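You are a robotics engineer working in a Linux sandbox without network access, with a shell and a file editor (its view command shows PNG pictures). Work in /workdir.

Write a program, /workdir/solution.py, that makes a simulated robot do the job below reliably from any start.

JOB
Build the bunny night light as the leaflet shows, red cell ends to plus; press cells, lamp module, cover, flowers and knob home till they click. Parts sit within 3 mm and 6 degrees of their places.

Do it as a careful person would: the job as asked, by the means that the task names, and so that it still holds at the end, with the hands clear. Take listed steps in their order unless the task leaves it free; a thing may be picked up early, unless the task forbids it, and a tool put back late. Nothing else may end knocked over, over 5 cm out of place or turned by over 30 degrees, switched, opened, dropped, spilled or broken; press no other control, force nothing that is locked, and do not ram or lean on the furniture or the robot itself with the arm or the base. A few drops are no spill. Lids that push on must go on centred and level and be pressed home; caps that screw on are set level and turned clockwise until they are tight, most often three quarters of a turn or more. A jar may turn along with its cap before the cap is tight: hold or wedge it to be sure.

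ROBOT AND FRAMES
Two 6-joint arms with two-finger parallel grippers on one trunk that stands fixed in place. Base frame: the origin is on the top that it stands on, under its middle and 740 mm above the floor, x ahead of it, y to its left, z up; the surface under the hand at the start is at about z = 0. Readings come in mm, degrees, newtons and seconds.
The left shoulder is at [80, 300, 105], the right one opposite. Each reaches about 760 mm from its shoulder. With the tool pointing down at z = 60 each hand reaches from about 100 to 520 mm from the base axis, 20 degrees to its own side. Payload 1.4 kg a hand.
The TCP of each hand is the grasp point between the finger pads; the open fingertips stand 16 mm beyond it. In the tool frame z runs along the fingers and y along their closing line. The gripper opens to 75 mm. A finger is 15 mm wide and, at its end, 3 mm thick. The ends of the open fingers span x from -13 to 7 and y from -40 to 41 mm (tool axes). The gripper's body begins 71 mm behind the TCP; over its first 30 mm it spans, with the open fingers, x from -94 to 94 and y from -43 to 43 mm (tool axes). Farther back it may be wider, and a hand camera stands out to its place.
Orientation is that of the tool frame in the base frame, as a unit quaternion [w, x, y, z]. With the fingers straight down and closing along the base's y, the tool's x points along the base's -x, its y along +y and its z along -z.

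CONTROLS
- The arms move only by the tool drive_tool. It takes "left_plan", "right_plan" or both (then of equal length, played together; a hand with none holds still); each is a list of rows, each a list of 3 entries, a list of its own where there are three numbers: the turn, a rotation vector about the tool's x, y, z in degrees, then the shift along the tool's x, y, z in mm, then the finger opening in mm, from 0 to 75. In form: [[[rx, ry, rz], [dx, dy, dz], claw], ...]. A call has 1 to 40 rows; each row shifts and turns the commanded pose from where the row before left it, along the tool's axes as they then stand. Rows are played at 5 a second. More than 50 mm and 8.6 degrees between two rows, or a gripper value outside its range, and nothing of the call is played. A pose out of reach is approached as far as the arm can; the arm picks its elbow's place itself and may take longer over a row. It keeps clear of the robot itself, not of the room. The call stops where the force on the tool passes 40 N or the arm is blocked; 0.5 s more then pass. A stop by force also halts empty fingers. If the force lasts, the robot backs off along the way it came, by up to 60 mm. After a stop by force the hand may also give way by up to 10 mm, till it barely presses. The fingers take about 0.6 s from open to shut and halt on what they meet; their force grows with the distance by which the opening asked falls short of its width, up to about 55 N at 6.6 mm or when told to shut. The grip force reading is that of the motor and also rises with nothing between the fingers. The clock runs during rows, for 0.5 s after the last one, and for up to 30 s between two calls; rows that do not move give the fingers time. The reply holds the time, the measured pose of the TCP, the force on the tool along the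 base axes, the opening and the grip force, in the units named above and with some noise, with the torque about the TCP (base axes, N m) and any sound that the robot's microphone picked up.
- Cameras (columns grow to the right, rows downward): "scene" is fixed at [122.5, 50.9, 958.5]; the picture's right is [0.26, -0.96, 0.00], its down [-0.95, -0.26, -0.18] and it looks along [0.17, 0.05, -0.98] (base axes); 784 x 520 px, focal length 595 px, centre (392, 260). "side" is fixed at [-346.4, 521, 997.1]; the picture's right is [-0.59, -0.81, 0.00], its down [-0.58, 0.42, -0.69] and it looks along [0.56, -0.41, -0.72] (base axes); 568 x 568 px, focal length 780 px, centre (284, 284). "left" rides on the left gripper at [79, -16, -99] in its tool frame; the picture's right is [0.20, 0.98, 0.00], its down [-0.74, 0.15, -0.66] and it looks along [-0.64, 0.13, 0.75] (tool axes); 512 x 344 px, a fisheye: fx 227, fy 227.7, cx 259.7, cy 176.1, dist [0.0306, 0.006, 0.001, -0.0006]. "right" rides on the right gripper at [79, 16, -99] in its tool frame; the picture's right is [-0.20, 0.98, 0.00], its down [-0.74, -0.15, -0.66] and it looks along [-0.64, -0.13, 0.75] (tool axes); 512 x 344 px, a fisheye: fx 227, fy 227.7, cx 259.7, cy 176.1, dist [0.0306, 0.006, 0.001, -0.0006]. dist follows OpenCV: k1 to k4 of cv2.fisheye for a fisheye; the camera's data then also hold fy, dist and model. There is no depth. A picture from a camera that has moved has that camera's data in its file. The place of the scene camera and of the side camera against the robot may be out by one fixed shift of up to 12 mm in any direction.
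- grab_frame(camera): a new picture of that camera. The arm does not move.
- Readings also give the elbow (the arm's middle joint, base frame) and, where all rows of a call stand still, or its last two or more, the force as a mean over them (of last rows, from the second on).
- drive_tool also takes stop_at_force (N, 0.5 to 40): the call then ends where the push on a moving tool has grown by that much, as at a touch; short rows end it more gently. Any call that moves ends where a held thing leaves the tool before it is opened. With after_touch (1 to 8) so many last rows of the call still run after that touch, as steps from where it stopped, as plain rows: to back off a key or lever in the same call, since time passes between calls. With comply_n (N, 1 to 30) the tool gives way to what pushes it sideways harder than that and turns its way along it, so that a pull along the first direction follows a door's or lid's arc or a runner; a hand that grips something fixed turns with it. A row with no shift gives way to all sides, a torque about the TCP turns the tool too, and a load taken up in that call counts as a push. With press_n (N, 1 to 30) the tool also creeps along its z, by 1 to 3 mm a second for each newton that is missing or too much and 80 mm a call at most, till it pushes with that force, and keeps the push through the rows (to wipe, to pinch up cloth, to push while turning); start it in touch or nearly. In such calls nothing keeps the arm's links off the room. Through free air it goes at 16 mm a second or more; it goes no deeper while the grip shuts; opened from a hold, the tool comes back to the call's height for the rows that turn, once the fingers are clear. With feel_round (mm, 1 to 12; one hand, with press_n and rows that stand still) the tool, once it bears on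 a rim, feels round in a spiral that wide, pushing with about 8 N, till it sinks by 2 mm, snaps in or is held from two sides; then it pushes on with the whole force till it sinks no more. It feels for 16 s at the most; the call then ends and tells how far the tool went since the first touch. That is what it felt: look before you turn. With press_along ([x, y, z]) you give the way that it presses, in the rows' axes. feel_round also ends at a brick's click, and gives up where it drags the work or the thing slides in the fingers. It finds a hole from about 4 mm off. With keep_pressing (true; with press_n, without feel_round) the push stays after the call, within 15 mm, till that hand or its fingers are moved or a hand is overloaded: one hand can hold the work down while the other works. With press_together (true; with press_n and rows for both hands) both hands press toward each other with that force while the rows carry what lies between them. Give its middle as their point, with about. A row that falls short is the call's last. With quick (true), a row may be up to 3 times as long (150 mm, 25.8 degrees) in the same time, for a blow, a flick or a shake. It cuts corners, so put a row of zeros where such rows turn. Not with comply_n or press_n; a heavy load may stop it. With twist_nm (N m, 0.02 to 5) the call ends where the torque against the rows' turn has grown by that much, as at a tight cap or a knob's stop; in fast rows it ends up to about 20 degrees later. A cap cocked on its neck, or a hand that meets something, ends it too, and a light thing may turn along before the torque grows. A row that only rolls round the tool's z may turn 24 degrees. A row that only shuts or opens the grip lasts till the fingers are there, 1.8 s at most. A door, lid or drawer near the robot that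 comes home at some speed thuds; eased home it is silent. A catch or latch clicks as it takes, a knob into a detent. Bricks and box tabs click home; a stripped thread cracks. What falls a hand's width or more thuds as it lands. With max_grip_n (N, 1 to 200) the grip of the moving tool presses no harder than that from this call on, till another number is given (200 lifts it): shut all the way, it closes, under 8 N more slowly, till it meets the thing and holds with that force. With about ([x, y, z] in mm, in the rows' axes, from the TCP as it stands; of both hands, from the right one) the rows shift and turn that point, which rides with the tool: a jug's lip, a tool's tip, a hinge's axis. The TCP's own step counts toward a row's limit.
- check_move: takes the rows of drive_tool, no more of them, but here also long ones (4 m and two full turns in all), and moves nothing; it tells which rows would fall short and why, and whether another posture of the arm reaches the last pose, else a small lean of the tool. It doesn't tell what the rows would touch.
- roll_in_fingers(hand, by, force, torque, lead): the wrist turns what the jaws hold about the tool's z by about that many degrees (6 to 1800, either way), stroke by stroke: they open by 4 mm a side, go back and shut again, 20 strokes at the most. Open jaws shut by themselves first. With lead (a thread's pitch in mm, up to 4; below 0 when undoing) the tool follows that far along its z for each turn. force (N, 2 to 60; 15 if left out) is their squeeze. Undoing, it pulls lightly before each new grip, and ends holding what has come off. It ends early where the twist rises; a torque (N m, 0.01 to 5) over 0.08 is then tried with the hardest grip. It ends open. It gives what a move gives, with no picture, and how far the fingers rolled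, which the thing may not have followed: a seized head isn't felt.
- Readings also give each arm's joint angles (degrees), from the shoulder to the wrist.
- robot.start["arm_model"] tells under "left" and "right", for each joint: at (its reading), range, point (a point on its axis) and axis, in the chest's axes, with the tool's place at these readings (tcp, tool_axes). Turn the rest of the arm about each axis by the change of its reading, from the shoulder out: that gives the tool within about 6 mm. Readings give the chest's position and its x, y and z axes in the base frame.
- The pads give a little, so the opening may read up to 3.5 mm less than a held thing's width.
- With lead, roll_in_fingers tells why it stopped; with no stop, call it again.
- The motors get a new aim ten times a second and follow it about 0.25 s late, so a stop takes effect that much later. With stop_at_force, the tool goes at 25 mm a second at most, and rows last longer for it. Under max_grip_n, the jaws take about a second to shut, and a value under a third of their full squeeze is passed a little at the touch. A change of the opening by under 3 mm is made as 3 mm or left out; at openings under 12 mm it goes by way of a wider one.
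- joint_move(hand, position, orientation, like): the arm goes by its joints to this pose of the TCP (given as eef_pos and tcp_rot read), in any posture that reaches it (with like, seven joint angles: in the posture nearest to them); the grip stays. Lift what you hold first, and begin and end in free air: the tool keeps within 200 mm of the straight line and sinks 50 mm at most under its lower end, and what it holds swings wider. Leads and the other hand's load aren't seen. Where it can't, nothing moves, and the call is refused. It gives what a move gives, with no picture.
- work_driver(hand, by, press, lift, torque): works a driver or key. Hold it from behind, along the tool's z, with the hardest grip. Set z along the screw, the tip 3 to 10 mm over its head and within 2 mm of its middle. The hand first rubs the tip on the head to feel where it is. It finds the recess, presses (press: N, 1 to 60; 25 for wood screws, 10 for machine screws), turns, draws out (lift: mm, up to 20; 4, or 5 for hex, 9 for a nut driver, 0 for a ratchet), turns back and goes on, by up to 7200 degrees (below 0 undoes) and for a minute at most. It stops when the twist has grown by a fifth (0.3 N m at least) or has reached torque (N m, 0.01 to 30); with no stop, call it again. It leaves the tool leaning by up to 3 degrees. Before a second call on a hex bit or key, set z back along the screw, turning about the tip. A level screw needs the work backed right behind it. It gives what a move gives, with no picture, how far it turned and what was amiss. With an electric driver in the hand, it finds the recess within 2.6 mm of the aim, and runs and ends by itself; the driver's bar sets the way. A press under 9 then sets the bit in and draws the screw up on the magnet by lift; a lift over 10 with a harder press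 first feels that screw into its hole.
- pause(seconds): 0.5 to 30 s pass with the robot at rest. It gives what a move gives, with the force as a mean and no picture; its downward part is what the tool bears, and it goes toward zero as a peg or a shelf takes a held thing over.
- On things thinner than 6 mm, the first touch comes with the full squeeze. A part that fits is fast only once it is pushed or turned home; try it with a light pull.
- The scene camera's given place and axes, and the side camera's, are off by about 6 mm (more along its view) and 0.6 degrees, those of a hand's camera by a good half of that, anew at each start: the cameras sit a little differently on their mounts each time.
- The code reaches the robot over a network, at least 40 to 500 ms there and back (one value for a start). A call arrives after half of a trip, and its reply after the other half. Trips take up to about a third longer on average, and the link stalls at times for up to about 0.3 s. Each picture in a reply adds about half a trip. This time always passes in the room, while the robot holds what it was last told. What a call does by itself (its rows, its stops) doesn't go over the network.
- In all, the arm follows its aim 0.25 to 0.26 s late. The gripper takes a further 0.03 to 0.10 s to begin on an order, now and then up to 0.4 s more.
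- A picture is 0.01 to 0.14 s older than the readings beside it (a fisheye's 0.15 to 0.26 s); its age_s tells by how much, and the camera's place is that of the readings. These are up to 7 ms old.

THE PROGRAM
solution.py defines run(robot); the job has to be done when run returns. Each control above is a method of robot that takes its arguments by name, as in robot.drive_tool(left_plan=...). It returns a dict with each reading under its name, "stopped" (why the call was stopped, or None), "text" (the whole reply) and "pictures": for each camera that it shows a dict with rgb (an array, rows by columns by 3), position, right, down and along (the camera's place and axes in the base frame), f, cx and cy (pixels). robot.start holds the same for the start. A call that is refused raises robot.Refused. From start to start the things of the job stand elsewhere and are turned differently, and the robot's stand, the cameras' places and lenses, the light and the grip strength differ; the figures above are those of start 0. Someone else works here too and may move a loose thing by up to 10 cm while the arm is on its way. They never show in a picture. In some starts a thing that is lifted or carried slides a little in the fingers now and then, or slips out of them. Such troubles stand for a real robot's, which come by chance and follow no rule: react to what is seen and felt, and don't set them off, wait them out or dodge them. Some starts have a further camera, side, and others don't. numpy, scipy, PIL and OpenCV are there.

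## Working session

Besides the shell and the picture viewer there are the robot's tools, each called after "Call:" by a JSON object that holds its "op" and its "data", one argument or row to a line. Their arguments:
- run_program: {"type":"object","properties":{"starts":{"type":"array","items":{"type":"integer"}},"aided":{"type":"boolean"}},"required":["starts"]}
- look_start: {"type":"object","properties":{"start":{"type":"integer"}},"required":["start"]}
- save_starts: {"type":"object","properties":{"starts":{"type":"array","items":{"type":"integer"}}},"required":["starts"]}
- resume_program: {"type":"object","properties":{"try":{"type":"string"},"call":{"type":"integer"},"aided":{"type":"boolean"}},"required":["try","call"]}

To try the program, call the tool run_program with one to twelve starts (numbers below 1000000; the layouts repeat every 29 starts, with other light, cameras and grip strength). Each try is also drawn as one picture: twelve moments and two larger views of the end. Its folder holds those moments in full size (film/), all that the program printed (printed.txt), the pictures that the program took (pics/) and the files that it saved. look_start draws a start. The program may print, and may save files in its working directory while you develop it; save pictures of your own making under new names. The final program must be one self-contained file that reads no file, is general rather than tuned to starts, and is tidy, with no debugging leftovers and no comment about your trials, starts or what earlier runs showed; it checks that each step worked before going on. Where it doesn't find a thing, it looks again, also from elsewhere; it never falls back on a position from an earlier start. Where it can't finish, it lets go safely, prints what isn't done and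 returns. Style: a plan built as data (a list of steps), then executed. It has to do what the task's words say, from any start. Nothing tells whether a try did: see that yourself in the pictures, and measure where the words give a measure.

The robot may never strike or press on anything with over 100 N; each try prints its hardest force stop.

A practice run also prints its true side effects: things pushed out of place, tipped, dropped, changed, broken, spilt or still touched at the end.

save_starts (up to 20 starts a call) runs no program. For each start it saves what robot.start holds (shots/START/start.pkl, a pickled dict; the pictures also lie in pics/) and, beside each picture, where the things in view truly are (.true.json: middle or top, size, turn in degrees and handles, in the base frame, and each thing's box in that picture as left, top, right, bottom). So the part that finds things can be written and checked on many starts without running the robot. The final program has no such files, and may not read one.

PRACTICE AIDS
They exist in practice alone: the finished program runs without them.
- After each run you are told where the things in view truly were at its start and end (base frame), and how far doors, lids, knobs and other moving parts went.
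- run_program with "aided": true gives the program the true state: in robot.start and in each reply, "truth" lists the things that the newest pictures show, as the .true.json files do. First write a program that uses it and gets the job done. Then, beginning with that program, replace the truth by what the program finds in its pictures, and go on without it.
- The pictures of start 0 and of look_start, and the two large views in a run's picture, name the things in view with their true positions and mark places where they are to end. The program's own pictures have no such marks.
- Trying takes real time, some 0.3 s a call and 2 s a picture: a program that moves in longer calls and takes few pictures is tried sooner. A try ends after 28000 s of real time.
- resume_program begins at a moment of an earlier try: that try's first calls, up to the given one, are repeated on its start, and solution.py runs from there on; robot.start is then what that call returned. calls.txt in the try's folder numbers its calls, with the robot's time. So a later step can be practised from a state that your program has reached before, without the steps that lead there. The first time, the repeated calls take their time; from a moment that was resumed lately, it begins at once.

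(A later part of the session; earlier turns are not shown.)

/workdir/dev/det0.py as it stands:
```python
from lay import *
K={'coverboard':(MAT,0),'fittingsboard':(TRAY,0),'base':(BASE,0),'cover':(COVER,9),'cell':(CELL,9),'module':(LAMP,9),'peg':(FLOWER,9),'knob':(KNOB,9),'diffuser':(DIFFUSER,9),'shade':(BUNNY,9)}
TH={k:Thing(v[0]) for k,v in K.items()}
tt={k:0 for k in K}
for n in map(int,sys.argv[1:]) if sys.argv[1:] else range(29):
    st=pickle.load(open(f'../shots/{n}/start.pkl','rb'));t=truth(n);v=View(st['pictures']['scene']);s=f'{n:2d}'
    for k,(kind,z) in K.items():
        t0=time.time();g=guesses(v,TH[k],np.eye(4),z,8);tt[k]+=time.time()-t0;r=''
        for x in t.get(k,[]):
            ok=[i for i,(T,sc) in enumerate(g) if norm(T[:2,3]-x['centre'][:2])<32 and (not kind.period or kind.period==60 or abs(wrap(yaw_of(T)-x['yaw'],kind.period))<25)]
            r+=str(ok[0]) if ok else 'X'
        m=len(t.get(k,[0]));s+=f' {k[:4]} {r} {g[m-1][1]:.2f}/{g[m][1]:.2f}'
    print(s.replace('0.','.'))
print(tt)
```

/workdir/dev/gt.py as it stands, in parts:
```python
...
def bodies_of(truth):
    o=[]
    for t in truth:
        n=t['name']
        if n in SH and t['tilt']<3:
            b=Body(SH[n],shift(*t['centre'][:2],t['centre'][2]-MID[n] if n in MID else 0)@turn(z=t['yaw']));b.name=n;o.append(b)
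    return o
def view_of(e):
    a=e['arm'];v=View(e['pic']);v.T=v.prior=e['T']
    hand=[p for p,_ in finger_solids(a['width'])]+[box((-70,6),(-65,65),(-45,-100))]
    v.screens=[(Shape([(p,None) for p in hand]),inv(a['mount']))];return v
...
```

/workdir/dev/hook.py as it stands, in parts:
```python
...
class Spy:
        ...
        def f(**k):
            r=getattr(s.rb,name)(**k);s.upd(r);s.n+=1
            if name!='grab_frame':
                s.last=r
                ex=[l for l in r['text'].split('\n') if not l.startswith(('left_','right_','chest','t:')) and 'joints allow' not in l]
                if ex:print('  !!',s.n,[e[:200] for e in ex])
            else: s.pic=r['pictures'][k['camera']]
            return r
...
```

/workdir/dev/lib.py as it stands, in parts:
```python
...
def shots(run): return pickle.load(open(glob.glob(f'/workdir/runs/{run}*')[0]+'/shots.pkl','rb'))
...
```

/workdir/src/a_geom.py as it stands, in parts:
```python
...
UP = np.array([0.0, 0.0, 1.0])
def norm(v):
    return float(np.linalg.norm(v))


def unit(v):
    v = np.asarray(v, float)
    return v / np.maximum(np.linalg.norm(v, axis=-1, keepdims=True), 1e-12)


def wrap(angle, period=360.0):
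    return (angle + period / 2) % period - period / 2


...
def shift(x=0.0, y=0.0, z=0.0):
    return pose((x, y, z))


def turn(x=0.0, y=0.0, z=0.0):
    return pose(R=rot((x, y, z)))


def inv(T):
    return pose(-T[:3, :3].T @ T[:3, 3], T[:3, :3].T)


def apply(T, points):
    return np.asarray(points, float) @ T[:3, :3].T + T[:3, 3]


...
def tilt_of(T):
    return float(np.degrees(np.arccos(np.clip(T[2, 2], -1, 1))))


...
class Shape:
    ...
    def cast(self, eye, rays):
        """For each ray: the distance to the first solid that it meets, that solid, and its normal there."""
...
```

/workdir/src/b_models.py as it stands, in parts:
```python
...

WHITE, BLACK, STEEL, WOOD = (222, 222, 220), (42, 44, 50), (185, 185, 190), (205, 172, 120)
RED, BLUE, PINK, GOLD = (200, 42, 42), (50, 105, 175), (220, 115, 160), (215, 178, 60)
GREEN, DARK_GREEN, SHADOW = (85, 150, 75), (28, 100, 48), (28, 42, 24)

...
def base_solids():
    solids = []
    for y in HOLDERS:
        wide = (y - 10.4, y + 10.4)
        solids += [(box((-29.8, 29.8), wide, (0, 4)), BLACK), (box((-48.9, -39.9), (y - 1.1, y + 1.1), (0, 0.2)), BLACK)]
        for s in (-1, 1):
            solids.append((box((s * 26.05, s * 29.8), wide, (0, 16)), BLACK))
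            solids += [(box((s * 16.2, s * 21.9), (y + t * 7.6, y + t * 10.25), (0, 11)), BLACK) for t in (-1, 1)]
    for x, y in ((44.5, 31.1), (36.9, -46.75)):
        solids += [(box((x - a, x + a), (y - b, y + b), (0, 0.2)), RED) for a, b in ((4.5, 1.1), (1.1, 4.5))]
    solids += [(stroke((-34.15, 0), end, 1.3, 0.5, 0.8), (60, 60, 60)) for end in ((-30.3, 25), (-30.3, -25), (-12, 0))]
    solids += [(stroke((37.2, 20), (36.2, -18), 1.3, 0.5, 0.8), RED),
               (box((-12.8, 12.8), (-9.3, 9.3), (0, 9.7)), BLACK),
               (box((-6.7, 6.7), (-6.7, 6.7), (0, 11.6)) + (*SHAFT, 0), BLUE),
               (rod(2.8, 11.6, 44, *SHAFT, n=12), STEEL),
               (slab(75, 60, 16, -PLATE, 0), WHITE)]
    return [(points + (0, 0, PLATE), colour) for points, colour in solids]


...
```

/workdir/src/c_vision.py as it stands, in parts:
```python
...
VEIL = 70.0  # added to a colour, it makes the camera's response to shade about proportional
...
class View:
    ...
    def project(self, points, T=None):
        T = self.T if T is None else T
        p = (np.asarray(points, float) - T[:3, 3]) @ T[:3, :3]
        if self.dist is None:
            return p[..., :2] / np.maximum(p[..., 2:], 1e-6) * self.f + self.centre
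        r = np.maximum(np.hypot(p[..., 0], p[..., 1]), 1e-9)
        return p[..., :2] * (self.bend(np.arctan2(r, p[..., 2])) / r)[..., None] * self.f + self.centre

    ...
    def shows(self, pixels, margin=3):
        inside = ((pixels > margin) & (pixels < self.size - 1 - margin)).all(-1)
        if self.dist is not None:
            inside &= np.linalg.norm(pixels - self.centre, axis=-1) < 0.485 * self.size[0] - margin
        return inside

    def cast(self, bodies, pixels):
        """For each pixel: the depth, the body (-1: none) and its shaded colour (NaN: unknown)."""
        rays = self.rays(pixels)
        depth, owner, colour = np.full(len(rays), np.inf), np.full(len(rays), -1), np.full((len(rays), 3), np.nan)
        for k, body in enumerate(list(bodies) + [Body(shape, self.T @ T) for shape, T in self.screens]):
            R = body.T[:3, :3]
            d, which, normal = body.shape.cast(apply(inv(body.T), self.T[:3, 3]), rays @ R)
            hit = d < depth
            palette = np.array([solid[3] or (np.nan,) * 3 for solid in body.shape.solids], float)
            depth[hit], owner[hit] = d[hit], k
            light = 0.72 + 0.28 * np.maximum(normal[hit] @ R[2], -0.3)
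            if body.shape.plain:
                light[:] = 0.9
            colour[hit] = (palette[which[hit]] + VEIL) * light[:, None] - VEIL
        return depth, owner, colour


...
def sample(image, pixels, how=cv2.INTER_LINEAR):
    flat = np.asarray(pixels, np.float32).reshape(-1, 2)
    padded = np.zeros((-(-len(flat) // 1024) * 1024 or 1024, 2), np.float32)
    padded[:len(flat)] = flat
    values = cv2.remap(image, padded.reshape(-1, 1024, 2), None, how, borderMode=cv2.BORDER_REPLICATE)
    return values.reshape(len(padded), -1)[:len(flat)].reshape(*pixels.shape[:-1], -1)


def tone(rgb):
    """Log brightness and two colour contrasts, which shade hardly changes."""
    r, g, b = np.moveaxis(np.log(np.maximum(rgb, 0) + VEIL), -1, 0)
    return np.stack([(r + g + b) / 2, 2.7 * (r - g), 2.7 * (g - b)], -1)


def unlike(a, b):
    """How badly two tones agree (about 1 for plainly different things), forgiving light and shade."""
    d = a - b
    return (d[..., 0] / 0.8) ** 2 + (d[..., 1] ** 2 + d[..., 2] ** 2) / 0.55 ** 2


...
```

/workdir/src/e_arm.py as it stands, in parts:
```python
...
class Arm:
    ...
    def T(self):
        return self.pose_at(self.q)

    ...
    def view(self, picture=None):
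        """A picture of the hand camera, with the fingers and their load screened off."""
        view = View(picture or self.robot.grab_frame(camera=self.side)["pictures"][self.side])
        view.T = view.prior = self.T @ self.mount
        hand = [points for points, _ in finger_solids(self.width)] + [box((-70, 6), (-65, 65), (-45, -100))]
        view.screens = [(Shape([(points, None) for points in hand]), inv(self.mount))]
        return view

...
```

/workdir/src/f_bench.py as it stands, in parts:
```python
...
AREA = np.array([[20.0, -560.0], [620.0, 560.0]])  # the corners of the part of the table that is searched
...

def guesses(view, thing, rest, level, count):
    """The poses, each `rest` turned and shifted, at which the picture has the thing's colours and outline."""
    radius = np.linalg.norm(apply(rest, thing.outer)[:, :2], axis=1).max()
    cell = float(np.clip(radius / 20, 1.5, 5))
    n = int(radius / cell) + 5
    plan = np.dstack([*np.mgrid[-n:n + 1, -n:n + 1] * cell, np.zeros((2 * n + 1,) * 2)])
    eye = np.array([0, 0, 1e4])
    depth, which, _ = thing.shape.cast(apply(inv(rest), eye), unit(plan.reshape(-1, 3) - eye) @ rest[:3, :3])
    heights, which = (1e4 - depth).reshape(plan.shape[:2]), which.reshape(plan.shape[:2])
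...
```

```bash
cd /workdir/dev && cat > t.py <<'EOF'
from lay import *
import gt
S={}
def stats(v,B,key):
    px=np.dstack(np.meshgrid(np.arange(0,v.size[0],2.),np.arange(0,v.size[1],2.)));dep,own,col=v.cast(B,px.reshape(-1,2))
    own=own.reshape(px.shape[:2]);col=col.reshape(*px.shape[:2],3);rgb=v.rgb[::2,::2]
    for k,b in enumerate(B):
        for c in {s[3] for s in b.shape.solids}:
          for nm,l in(('top',1 if not b.shape.plain else .9),('side',.72)):
            want=(np.array(c)+VEIL)*l-VEIL
            m=(own==k)&(np.abs(col-want).max(-1)<4)&v.shows(px);m=cv2.erode(m.astype('u1'),np.ones((2,2)))>0
            if m.sum()>3:S.setdefault((b.name.split()[-1],c,nm),[]).append(np.median(rgb[m],0))
for run in('010','011_start1','011_start2','011_start7'):
    G=pickle.load(open(f'gt_{run}.pkl','rb'));L=shots(run)['views']
    for g,e in list(zip(G,L))[::4 if run=='010' else 1]:
        if g and g['seen']>.6 and not e['arm']['load']:
            v=gt.view_of(e);v.T=g['T'];stats(v,gt.bodies_of(e['truth']),run)
for k in sorted(S):
    a=np.array(S[k]);t=tone(a)
    if len(a)>3:print(k,len(a),np.median(a,0).round(),'tone',t.mean(0),t.std(0),'nom',tone(np.array(k[1],float)))
EOF
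python t.py
```

```text
('base', (42, 44, 50), 'side') 11 [15. 17. 16.] tone [ 6.72 -0.08  0.01] [0.14 0.04 0.04] nom [ 7.12 -0.05 -0.14]
('base', (42, 44, 50), 'top') 9 [37. 44. 49.] tone [ 7.09 -0.1  -0.11] [0.1  0.15 0.04] nom [ 7.12 -0.05 -0.14]
('base', (50, 105, 175), 'top') 4 [ 69.  91. 122.] tone [ 7.54 -0.38 -0.47] [0.33 0.09 0.04] nom [ 7.73 -1.02 -0.91]
('base', (185, 185, 190), 'side') 6 [94. 93. 89.] tone [ 7.59 -0.18  0.23] [0.32 0.28 0.34] nom [ 8.32  0.   -0.05]
('base', (185, 185, 190), 'top') 4 [180. 181. 185.] tone [ 8.23 -0.01 -0.04] [0.16 0.01 0.01] nom [ 8.32  0.   -0.05]
('base', (200, 42, 42), 'top') 4 [149.  69.  68.] tone [7.61 1.27 0.01] [0.13 0.08 0.04] nom [7.52 2.38 0.  ]
('base', (222, 222, 220), 'side') 14 [59. 55. 45.] tone [7.24 0.05 0.16] [0.23 0.06 0.1 ] nom [8.51 0.   0.02]
('base', (222, 222, 220), 'top') 16 [219. 217. 218.] tone [8.3  0.01 0.  ] [0.5  0.03 0.06] nom [8.51 0.   0.02]
('board', (205, 172, 120), 'side') 15 [66. 54. 27.] tone [7.09 0.29 0.63] [0.21 0.03 0.06] nom [8.18 0.35 0.65]
('board', (205, 172, 120), 'top') 65 [200. 174. 135.] tone [8.18 0.25 0.44] [0.16 0.02 0.04] nom [8.18 0.35 0.65]
('cell', (42, 44, 50), 'side') 8 [23. 19. 11.] tone [6.72 0.14 0.28] [0.03 0.07 0.13] nom [ 7.12 -0.05 -0.14]
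('cell', (42, 44, 50), 'top') 34 [56. 58. 64.] tone [ 7.25 -0.05 -0.16] [0.31 0.12 0.08] nom [ 7.12 -0.05 -0.14]
('cell', (200, 42, 42), 'side') 5 [83. 24.  4.] tone [7.05 1.48 0.58] [0.2  0.17 0.09] nom [7.52 2.38 0.  ]
('cell', (200, 42, 42), 'top') 39 [231.  59.  54.] tone [7.69 2.13 0.12] [0.29 0.36 0.11] nom [7.52 2.38 0.  ]
('cover', (28, 42, 24), 'top') 18 [ 9. 19.  1.] tone [ 6.59 -0.25  0.55] [0.13 0.17 0.18] nom [ 6.92 -0.36  0.47]
('cover', (35, 75, 28), 'top') 18 [10. 29.  3.] tone [ 6.72 -0.52  0.72] [0.19 0.15 0.16] nom [ 7.11 -0.87  1.06]
('cover', (85, 150, 75), 'side') 23 [30. 60. 14.] tone [ 7.01 -0.71  1.08] [0.18 0.25 0.17] nom [ 7.71 -0.95  1.13]
('cover', (85, 150, 75), 'top') 22 [ 99. 143.  96.] tone [ 7.83 -0.64  0.67] [0.14 0.05 0.06] nom [ 7.71 -0.95  1.13]
('diffuser', (222, 212, 140), 'top') 35 [200. 188. 123.] tone [8.11 0.18 0.77] [0.37 0.05 0.13] nom [8.33 0.09 0.8 ]
('knob', (192, 162, 114), 'side') 34 [135. 110.  70.] tone [7.66 0.37 0.72] [0.19 0.04 0.13] nom [8.12 0.33 0.63]
('knob', (192, 162, 114), 'top') 30 [229. 205. 163.] tone [8.35 0.23 0.42] [0.18 0.02 0.04] nom [8.12 0.33 0.63]
('module', (28, 100, 48), 'top') 19 [ 29. 107.  64.] tone [ 7.27 -1.45  0.75] [0.23 0.26 0.11] nom [ 7.25 -1.49  0.99]
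('module', (222, 222, 220), 'side') 21 [164. 159. 149.] tone [8.07 0.04 0.15] [0.18 0.04 0.05] nom [8.51 0.   0.02]
('module', (222, 222, 220), 'top') 17 [199. 193. 183.] tone [8.19 0.04 0.12] [0.44 0.04 0.1 ] nom [8.51 0.   0.02]
('peg', (25, 80, 35), 'side') 5 [16. 34.  6.] tone [ 6.74 -0.62  0.93] [0.07 0.08 0.06] nom [ 7.11 -1.23  0.96]
('peg', (25, 80, 35), 'top') 10 [19. 43. 10.] tone [ 6.78 -0.57  0.89] [0.12 0.27 0.2 ] nom [ 7.11 -1.23  0.96]
('peg', (220, 115, 160), 'side') 61 [160.  85. 105.] tone [ 7.72  1.08 -0.29] [0.23 0.1  0.08] nom [ 8.16  1.21 -0.59]
('peg', (220, 115, 160), 'top') 65 [232. 154. 187.] tone [ 8.25  0.83 -0.37] [0.29 0.11 0.07] nom [ 8.16  1.21 -0.59]
('shade', (222, 222, 220), 'top') 12 [162. 161. 159.] tone [8.08 0.04 0.08] [0.21 0.06 0.11] nom [8.51 0.   0.02]
```

```bash
cd /workdir && python - <<'EOF'
p='src/b_models.py';s=open(p).read()
s=s.replace('''WHITE, BLACK, STEEL, WOOD = (222, 222, 220), (42, 44, 50), (185, 185, 190), (205, 172, 120)
RED, BLUE, PINK, GOLD = (200, 42, 42), (50, 105, 175), (220, 115, 160), (215, 178, 60)
GREEN, DARK_GREEN, SHADOW = (85, 150, 75), (28, 100, 48), (28, 42, 24)''','''WHITE, BLACK, STEEL, WOOD = (220, 220, 219), (52, 55, 60), (190, 190, 194), (190, 165, 127)
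RED, BLUE, PINK, GOLD = (205, 62, 58), (75, 105, 145), (220, 141, 172), (222, 190, 100)
GREEN, DARK_GREEN, SHADOW = (92, 138, 86), (35, 100, 57), (12, 26, 5)''')
s=s.replace("(35, 75, 28)","SHADOW").replace("(25, 80, 35)","(25, 60, 22)").replace("(192, 162, 114)","(220, 195, 155)").replace("(222, 212, 140)","(240, 230, 160)")
s=s.replace("(60, 60, 60)","BLACK")
open(p,'w').write(s)
p='src/c_vision.py';s=open(p).read()
s=s.replace("0.72 + 0.28 * np.maximum(normal[hit] @ R[2], -0.3)","0.66 + 0.34 * np.maximum(normal[hit] @ R[2], -0.3)")
s=s.replace('''def unlike(a, b):
    """How badly two tones agree (about 1 for plainly different things), forgiving light and shade."""
    d = a - b
    return (d[..., 0] / 0.8) ** 2 + (d[..., 1] ** 2 + d[..., 2] ** 2) / 0.55 ** 2
''','''def unlike(seen, due):
    """How badly two tones agree (about 1 for plainly different things), forgiving light and shade."""
    light, u, v = np.moveaxis(seen - due, -1, 0)
    vivid = np.hypot(due[..., 1], due[..., 2])
    paler = (u * due[..., 1] + v * due[..., 2]) / (vivid + 1e-6)
    return (light / 0.8) ** 2 + (paler / (0.32 + 0.45 * vivid)) ** 2 + (u * u + v * v - paler ** 2) / (0.32 + 0.15 * vivid) ** 2
''')
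open(p,'w').write(s)
p='src/f_bench.py';s=open(p).read()
a=s.index("def guesses")
s=s[:a]+'''def grown(mask, cells):
    disc = cv2.getStructuringElement(cv2.MORPH_ELLIPSE, (2 * cells + 1,) * 2)
    return cv2.dilate(mask.astype(np.uint8), disc) > 0


def grain(image):
    """How strongly an image changes at each place, and twice the direction in which it does, as a complex number."""
    slope = sum(d * unit for d, unit in zip(np.gradient(np.atleast_3d(image), axis=(0, 1)), (1, 1j)))
    return (slope ** 2).sum(-1)


def guesses(view, thing, rest, level, count):
    """The poses, each `rest` turned and shifted, at which the picture best has the thing's colours and outline."""
    radius = np.linalg.norm(apply(rest, thing.outer)[:, :2], axis=1).max()
    cell = float(np.clip(radius / 13, 1.5, 4))
    n, eye = int(radius / cell) + 6, 1e4 * UP
    plan = np.dstack([*np.mgrid[-n:n + 1, -n:n + 1] * cell, np.zeros((2 * n + 1,) * 2)])
    cast = thing.shape.cast(apply(inv(rest), eye), unit(plan.reshape(-1, 3) - eye) @ rest[:3, :3])
    heights, which = eye[2] - cast[0].reshape(plan.shape[:2]), cast[1].reshape(plan.shape[:2])
    grid = np.dstack(np.mgrid[AREA[0, 0]:AREA[1, 0]:cell, AREA[0, 1]:AREA[1, 1]:cell])
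    tones = cv2.GaussianBlur(view.tones, (0, 0), max(0.3, 0.3 * cell * view.f[0] / view.T[2, 3]))

    def from_above(mask):
        pixels = view.project(np.dstack([grid, np.full(grid.shape[:2], level + np.median(heights[mask]))]))
        return sample(tones, pixels), view.shows(pixels)

    def swept(image, kernel, yaw):
        kernel = cv2.warpAffine(np.float32(kernel), cv2.getRotationMatrix2D((n, n), yaw, 1), kernel.shape)
        return cv2.filter2D(np.float32(image), -1, kernel, borderType=cv2.BORDER_CONSTANT)

    layers = []
    for colour in sorted({solid[3] for solid in thing.shape.solids}):
        mask = np.isin(which, [k for k, solid in enumerate(thing.shape.solids) if solid[3] == colour])
        if mask.sum() >= 6:
            seen, shown = from_above(mask)
            around = grown(mask, 4) & ~grown(mask, 1)
            like = np.exp(-3 * unlike(seen, tone(np.array(colour, float)))) * shown
            layers.append((like, mask / mask.sum() - 0.5 * around / around.sum(), mask.sum() ** 0.25))
    seen, shown = from_above(grown(which < 0, 1) & (which >= 0))
    edges, rim = grain(seen) * shown, grain(cv2.GaussianBlur(np.float32(which >= 0), (0, 0), 0.8))
    edges, rim = edges / (np.abs(edges) + 0.04 ** 2), rim / np.abs(rim).sum()

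    period = thing.kind.period if tilt_of(rest) < 1 else 360
    yaws = np.linspace(0, period, int(period * np.radians(radius / cell) / 3) + 1, endpoint=False)
    scores = []
    for yaw in yaws:
        turned = rim * np.exp(2j * np.radians(yaw))
        outline = swept(edges.real, turned.real, yaw) + swept(edges.imag, turned.imag, yaw)
        colours = sum(w * np.log(np.maximum(swept(like, kernel, yaw), 0) + 0.03) for like, kernel, w in layers)
        scores.append(np.exp(colours / sum(w for _, _, w in layers)) * (np.maximum(outline, 0) + 0.1))
    scores, found = np.array(scores), []
    for _ in range(count):
        k, i, j = np.unravel_index(scores.argmax(), scores.shape)
        found.append((shift(*grid[i, j], level) @ turn(z=yaws[k]) @ rest, scores[k, i, j]))
        alike = np.abs(wrap(yaws - yaws[k], period or 360)) < 40
        scores[alike] *= np.linalg.norm(grid - grid[i, j], axis=-1) > 0.7 * radius
    return found
'''
s=s.replace("sum(d * unit for d, unit in zip(np.gradient(np.atleast_3d(image), axis=(0, 1)), (1, 1j)))","np.gradient(np.atleast_3d(image), axis=0) + 1j * np.gradient(np.atleast_3d(image), axis=1)")
open(p,'w').write(s)
EOF
cd dev && sed -i "s/v=View(st\['pictures'\]\['scene'\]);s=/v=View(st['pictures']['scene']);v.T=pickle.load(open('scn.pkl','rb'))[n];s=/; s/<32 and/<max(8,.2*max(x['size'][:2])) and/" det0.py && python det0.py
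```

```text
 0 cove 2 .35/.32 fitt 0 .81/.40 base 0 .34/.23 cove 0 .39/.36 cell 01 .46/.10 modu 0 .18/.07 peg 210 .31/.05 knob 1 .40/.32 diff 0 .59/.22 shad 0 .58/.53
 1 cove 2 .34/.33 fitt 0 .82/.41 base 0 .33/.22 cove 0 .37/.34 cell 01 .47/.11 modu 0 .10/.06 peg 210 .22/.05 knob 1 .31/.28 diff 0 .50/.19 shad 0 .50/.45
 2 cove 2 .35/.35 fitt 0 .77/.38 base 0 .36/.26 cove 0 .25/.25 cell 01 .42/.14 modu 0 .15/.09 peg 012 .19/.05 knob 2 .35/.30 diff 0 .66/.20 shad 0 .65/.57
 3 cove 0 .36/.33 fitt 0 .77/.40 base 0 .36/.27 cove 0 .53/.49 cell 01 .42/.11 modu 0 .18/.09 peg 012 .43/.06 knob 2 .33/.32 diff 0 .66/.22 shad 0 .43/.43
 4 cove 2 .35/.34 fitt 0 .80/.39 base 0 .33/.24 cove 0 .04/.04 cell 01 .43/.10 modu 0 .17/.11 peg 210 .32/.06 knob 3 .32/.31 diff 0 .62/.22 shad 0 .42/.38
 5 cove 0 .39/.37 fitt 0 .78/.41 base 0 .30/.25 cove 1 .42/.42 cell 01 .37/.14 modu 0 .08/.06 peg 210 .18/.04 knob 4 .33/.31 diff 0 .58/.19 shad 0 .47/.43
 6 cove 2 .34/.31 fitt 0 .73/.39 base 0 .32/.23 cove 0 .52/.49 cell 01 .40/.11 modu 0 .16/.12 peg 210 .40/.06 knob 2 .34/.32 diff 0 .65/.13 shad 0 .33/.32
 7 cove 2 .34/.32 fitt 0 .81/.38 base 0 .31/.24 cove 0 .41/.38 cell 01 .44/.13 modu 0 .16/.08 peg 210 .35/.05 knob 3 .34/.33 diff 0 .68/.23 shad 0 .61/.60
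 8 cove 2 .34/.32 fitt 0 .76/.37 base 0 .34/.25 cove 0 .40/.40 cell 10 .49/.11 modu 0 .13/.10 peg 210 .31/.05 knob 2 .33/.30 diff 0 .52/.15 shad 0 .34/.32
 9 cove 2 .38/.33 fitt 0 .75/.38 base 0 .37/.26 cove 1 .52/.48 cell 01 .42/.10 modu 0 .23/.10 peg 021 .42/.05 knob 3 .32/.31 diff 0 .62/.20 shad 1 .38/.36
10 cove 0 .36/.35 fitt 0 .81/.38 base 0 .33/.24 cove 3 .19/.17 cell 10 .48/.10 modu 0 .23/.10 peg 120 .40/.06 knob 2 .33/.33 diff 0 .60/.23 shad 0 .43/.43
11 cove 0 .43/.35 fitt 0 .74/.40 base 0 .34/.23 cove 0 .20/.19 cell 01 .34/.10 modu 0 .13/.10 peg 210 .27/.05 knob 1 .31/.31 diff 0 .53/.16 shad 0 .37/.34
12 cove 2 .37/.32 fitt 0 .77/.40 base 0 .38/.25 cove 0 .44/.36 cell 01 .44/.11 modu 0 .21/.07 peg 120 .36/.06 knob 3 .33/.31 diff 0 .67/.24 shad X .31/.30
13 cove 0 .44/.30 fitt 0 .61/.39 base 0 .32/.25 cove 0 .18/.17 cell 01 .44/.12 modu 0 .18/.08 peg 102 .27/.06 knob 3 .34/.32 diff 0 .65/.20 shad 5 .33/.32
14 cove 2 .34/.33 fitt 0 .79/.38 base 0 .42/.27 cove 0 .42/.42 cell 01 .46/.11 modu 0 .18/.11 peg 201 .37/.06 knob 4 .37/.31 diff 0 .62/.24 shad 0 .44/.40
15 cove 2 .34/.33 fitt 0 .77/.38 base 0 .32/.25 cove 0 .39/.36 cell 01 .42/.11 modu 0 .20/.13 peg 210 .36/.06 knob 1 .34/.31 diff 0 .60/.23 shad X .32/.28
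16 cove 0 .35/.34 fitt 0 .76/.38 base 0 .37/.25 cove 0 .22/.21 cell 01 .43/.10 modu 0 .15/.10 peg 210 .30/.06 knob 4 .33/.30 diff 0 .55/.19 shad 4 .33/.31
17 cove 2 .36/.33 fitt 0 .78/.41 base 0 .31/.24 cove 0 .37/.36 cell 01 .48/.11 modu 0 .09/.06 peg 021 .20/.05 knob 7 .32/.32 diff 0 .56/.19 shad 0 .49/.46
18 cove 1 .35/.33 fitt 0 .67/.35 base 0 .23/.20 cove 0 .46/.40 cell 01 .43/.11 modu 0 .20/.10 peg 210 .48/.06 knob 4 .38/.33 diff 0 .61/.23 shad 0 .41/.39
19 cove 1 .30/.28 fitt 0 .67/.34 base 0 .26/.22 cove 3 .12/.11 cell 01 .30/.14 modu 0 .07/.05 peg 210 .15/.04 knob 5 .36/.28 diff 0 .48/.10 shad 1 .44/.41
20 cove 1 .32/.28 fitt 0 .71/.37 base 0 .29/.21 cove 2 .12/.11 cell 01 .38/.14 modu 0 .08/.05 peg 210 .14/.04 knob 2 .30/.30 diff 0 .56/.11 shad 0 .40/.39
21 cove X .35/.30 fitt 0 .79/.38 base 0 .27/.21 cove 0 .24/.23 cell 01 .40/.13 modu 0 .10/.05 peg 210 .21/.05 knob 1 .34/.31 diff 0 .63/.13 shad X .32/.32
22 cove 0 .35/.34 fitt 0 .76/.41 base 0 .33/.22 cove 0 .47/.45 cell 01 .43/.11 modu 0 .18/.12 peg 210 .33/.06 knob 4 .35/.30 diff 0 .61/.20 shad X .30/.29
23 cove 2 .35/.31 fitt 0 .72/.37 base 0 .32/.24 cove 0 .25/.22 cell 01 .36/.12 modu 0 .13/.06 peg 210 .31/.06 knob 4 .34/.31 diff 0 .66/.20 shad 0 .67/.61
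24 cove 2 .36/.32 fitt 0 .81/.41 base 0 .28/.24 cove 0 .40/.37 cell 01 .41/.14 modu 0 .11/.08 peg 210 .20/.04 knob 4 .32/.30 diff 0 .50/.19 shad 6 .31/.30
25 cove 2 .38/.29 fitt 0 .76/.38 base 0 .24/.20 cove 0 .28/.26 cell 01 .44/.13 modu 0 .11/.05 peg 210 .23/.05 knob 1 .34/.34 diff 0 .58/.13 shad 0 .49/.48
26 cove 1 .38/.37 fitt 0 .83/.42 base 0 .34/.23 cove 1 .46/.46 cell 01 .47/.10 modu 0 .14/.07 peg 210 .29/.06 knob 4 .31/.31 diff 0 .65/.21 shad 0 .54/.52
27 cove 1 .37/.35 fitt 0 .63/.38 base 0 .38/.27 cove 0 .32/.30 cell 01 .36/.13 modu 0 .20/.10 peg 021 .20/.05 knob 2 .41/.34 diff 0 .59/.22 shad 0 .65/.58
28 cove 2 .31/.31 fitt 0 .72/.38 base 0 .37/.24 cove 0 .42/.41 cell 01 .38/.11 modu 0 .16/.09 peg 210 .38/.06 knob 1 .34/.30 diff 0 .58/.15 shad 0 .40/.37
{'coverboard': 7.743441104888916, 'fittingsboard': 7.5758891105651855, 'base': 23.085330486297607, 'cover': 15.54181957244873, 'cell': 23.883955240249634, 'module': 21.12703251838684, 'peg': 6.950662136077881, 'knob': 3.6312360763549805, 'diffuser': 3.6561501026153564, 'shade': 7.8020782470703125}
```

```bash
cd /workdir/runs && grep -hE "^ +(land|F14|F22|F30|offset|RESULT) " 011_start0/printed.txt 011_start1/printed.txt 011_start2/printed.txt 011_start7/printed.txt | sed -E 's/ang \[[^]]*\]//; s/base .*//; s/ +/ /g' | cut -c1-110 | head -60; grep -h '!!' 011_start*/printed.txt | cut -c1-330 | sed -E 's/!! [0-9]+//' | sort | uniq -c | sort -rn | head -12
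```

```text
 offset 0
 land est [-0.5 -0.9 2.2] F [-0.8, -0.6, 0.3] | true [307.0, 32.0, 40.0] 2 [14.0, 65.0] 
 F14 est [-0.3 -2. -1.2] F [-1.9, 0.4, 13.4] | true [307.0, 31.0, 38.0] 0 [15.0, 61.0] 
 F22 est [-0. -3.7 -3.1] F [-1.8, -0.5, 20.4] | true [306.0, 31.0, 37.0] 0 [14.0, 60.0] 
 RESULT cover 0 True
 offset 0
 land est [ 1.2 -0.4 0.4] F [0.9, -0.5, 3.0] | true [306.0, 30.0, 64.0] 0 [46.0, 81.0] 
 RESULT diffuser 0 False
 offset 2.4
 land est [3. 3.9 8.5] F [-0.6, -0.7, 4.5] | true [296.0, 67.0, 47.0] 2 [24.0, 70.0] 
 F14 est [1.6 4.2 6.9] F [-1.4, -0.7, 15.0] | true [297.0, 66.0, 47.0] 2 [24.0, 70.0] 
 F22 est [-0.2 5.2 4.5] F [-1.1, 0.5, 24.0] | true [297.0, 66.0, 47.0] 2 [24.0, 70.0] 
 F30 est [-2.2 6.3 -0.2] F [-1.2, 0.6, 28.9] | true [297.0, 66.0, 47.0] 2 [24.0, 70.0] 
 offset 1.8
 land est [-0.1 0.2 6.5] F [0.3, -0.2, 2.7] | true [300.0, 63.0, 45.0] 1 [22.0, 68.0] 
 F14 est [-1.7 1.2 2.4] F [-1.3, -1.9, 12.7] | true [300.0, 63.0, 42.0] 1 [19.0, 66.0] 
 F22 est [-3.3 2.4 -2.7] F [-0.8, 1.8, 22.0] | true [300.0, 63.0, 39.0] 0 [16.0, 62.0] 
 RESULT lamp 1.8 True
 offset 4
 land est [6.5 5.1 8.5] F [0.9, -1.6, 3.8] | true [403.0, 300.0, 32.0] 0 [9.0, 55.0] 
 F14 est [5.2 6. 6.6] F [1.9, 0.6, 15.9] | true [403.0, 300.0, 32.0] 0 [9.0, 55.0] 
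 F22 est [3.4 4.2 4.1] F [0.2, 0.0, 23.9] | true [403.0, 300.0, 32.0] 0 [9.0, 55.0] 
 F30 est [2.2 3.4 0.6] F [0.7, 0.9, 29.0] | true [403.0, 300.0, 32.0] 0 [9.0, 55.0] 
 offset 3
 land est [6.2 4.8 8.6] F [1.0, -1.0, 1.6] | true [403.0, 300.0, 32.0] 0 [9.0, 55.0] 
 F14 est [5.3 5.5 7.2] F [1.5, 1.1, 16.2] | true [403.0, 300.0, 32.0] 0 [9.0, 55.0] 
 F22 est [4.3 3.3 4.9] F [1.6, -1.0, 23.6] | true [403.0, 300.0, 32.0] 0 [9.0, 55.0] 
 F30 est [2.6 2.9 1. ] F [0.8, -0.5, 27.5] | true [403.0, 300.0, 32.0] 0 [9.0, 55.0] 
 offset 2
 land est [4.3 4.6 9.5] F [2.3, -1.0, 1.7] | true [403.0, 300.0, 32.0] 0 [9.0, 55.0] 
 F14 est [3.8 6.1 7.1] F [1.0, 0.4, 14.9] | true [403.0, 300.0, 32.0] 0 [9.0, 55.0] 
 F22 est [2.1 4.7 4.5] F [1.3, -0.2, 22.5] | true [403.0, 300.0, 32.0] 0 [9.0, 55.0] 
 F30 est [1.7 3.5 0.9] F [1.3, -0.3, 28.4] | true [403.0, 300.0, 32.0] 0 [9.0, 55.0] 
 offset 1
 land est [2.1 4.4 9.3] F [0.1, -1.2, 2.9] | true [403.0, 300.0, 32.0] 0 [9.0, 55.0] 
 F14 est [1.7 6.1 7. ] F [1.3, 0.2, 17.2] | true [403.0, 300.0, 32.0] 0 [9.0, 55.0] 
 F22 est [0.3 3.7 3.7] F [2.3, -0.2, 22.7] | true [403.0, 300.0, 32.0] 0 [9.0, 55.0] 
 F30 est [-0.4 3.4 1.2] F [2.0, -0.9, 30.6] | true [403.0, 300.0, 32.0] 0 [9.0, 55.0] 
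 offset 0
 land est [0.7 2.8 9.4] F [1.2, -1.6, 4.1] | true [403.0, 300.0, 32.0] 0 [9.0, 55.0] 
 F14 est [0.2 3.9 7.9] F [1.3, -1.3, 16.1] | true [403.0, 300.0, 32.0] 0 [9.0, 55.0] 
 F22 est [-0.8 3. 4.9] F [4.2, -0.5, 23.4] | true [403.0, 300.0, 32.0] 0 [9.0, 55.0] 
 F30 est [-1.8 3.3 1.2] F [2.1, -0.7, 29.7] | true [403.0, 300.0, 32.0] 0 [9.0, 55.0] 
 offset 0
 land est [0.6 3. 9.3] F [0.9, -2.7, 3.0] | true [403.0, 300.0, 32.0] 0 [9.0, 55.0] 
 F14 est [-0.5 3.3 7.7] F [0.7, -1.7, 16.2] | true [403.0, 300.0, 32.0] 0 [9.0, 55.0] 
 F22 est [-1. 2.5 3.4] F [2.4, -0.1, 22.8] | true [403.0, 300.0, 32.0] 0 [9.0, 55.0] 
 F30 est [-1.5 2.3 1.1] F [2.7, -0.8, 28.1] | true [403.0, 300.0, 32.0] 0 [9.0, 55.0] 
 RESULT cover 0 False
 offset 2.5
 land est [-5.6 -0.7 6.8] F [-1.0, -0.5, 0.6] | true [309.0, -3.0, 47.0] 1 [24.0, 70.0] 
 offset 2
 land est [-2.6 -0.9 6.7] F [-0.2, 0.8, 2.5] | true [309.0, 0.0, 47.0] 1 [24.0, 70.0] 
 offset 0
 land est [-0.6 -0.8 5.2] F [-0.2, 0.4, 1.3] | true [310.0, 2.0, 45.0] 2 [22.0, 69.0] 
 RESULT lamp 0 False
 offset 3
 land est [ 4.5 1.4 26.6] F [-2.4, 0.5, 11.6] | true [307.0, -12.0, 59.0] 4 [32.0, 86.0] 
 offset 0
 land est [ 9.2 6.4 22.3] F [-1.2, -0.4, 14.6] | true [310.0, -12.0, 58.0] 4 [30.0, 87.0] 
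      4    ['heard: snap']
      1    ['the right tool went since the first touch: [1.3, 0.2, 0.0]']
      1    ['the right tool went since the first touch: [0.9, 0.1, 0.0]']
      1    ['the right tool went since the first touch: [0.3, 0.3, 1.4]']
      1    ['the right tool went since the first touch: [0.2, 0.2, -2.6]']
      1    ['the right tool went since the first touch: [0.0, -0.7, 0.5]']
      1    ['the right tool went since the first touch: [-0.3, -6.5, -6.9]', 'stopped in row 3 (right hand): it sank and bears again, or is held from two sides; the commanded pose is now the measured one']
      1    ['the left tool went since the first touch: [0.4, -0.9, -0.3]']
      1    ['the left tool went since the first touch: [0.3, -0.2, 0.3]']
      1    ['stopped in row 4 (left hand): the held thing left the tool; the commanded pose is now the measured one']
      1    ['right hand out of reach, approached as far as the arm can: row 12 (row 12: the arm would meet the other arm; short by 6.0 mm and 3.0 degrees)']
      1    ['right hand out of reach, approached as far as the arm can: row 1 (row 1: the arm would meet the other arm; short by 9.0 mm and 5.0 degrees)']
```

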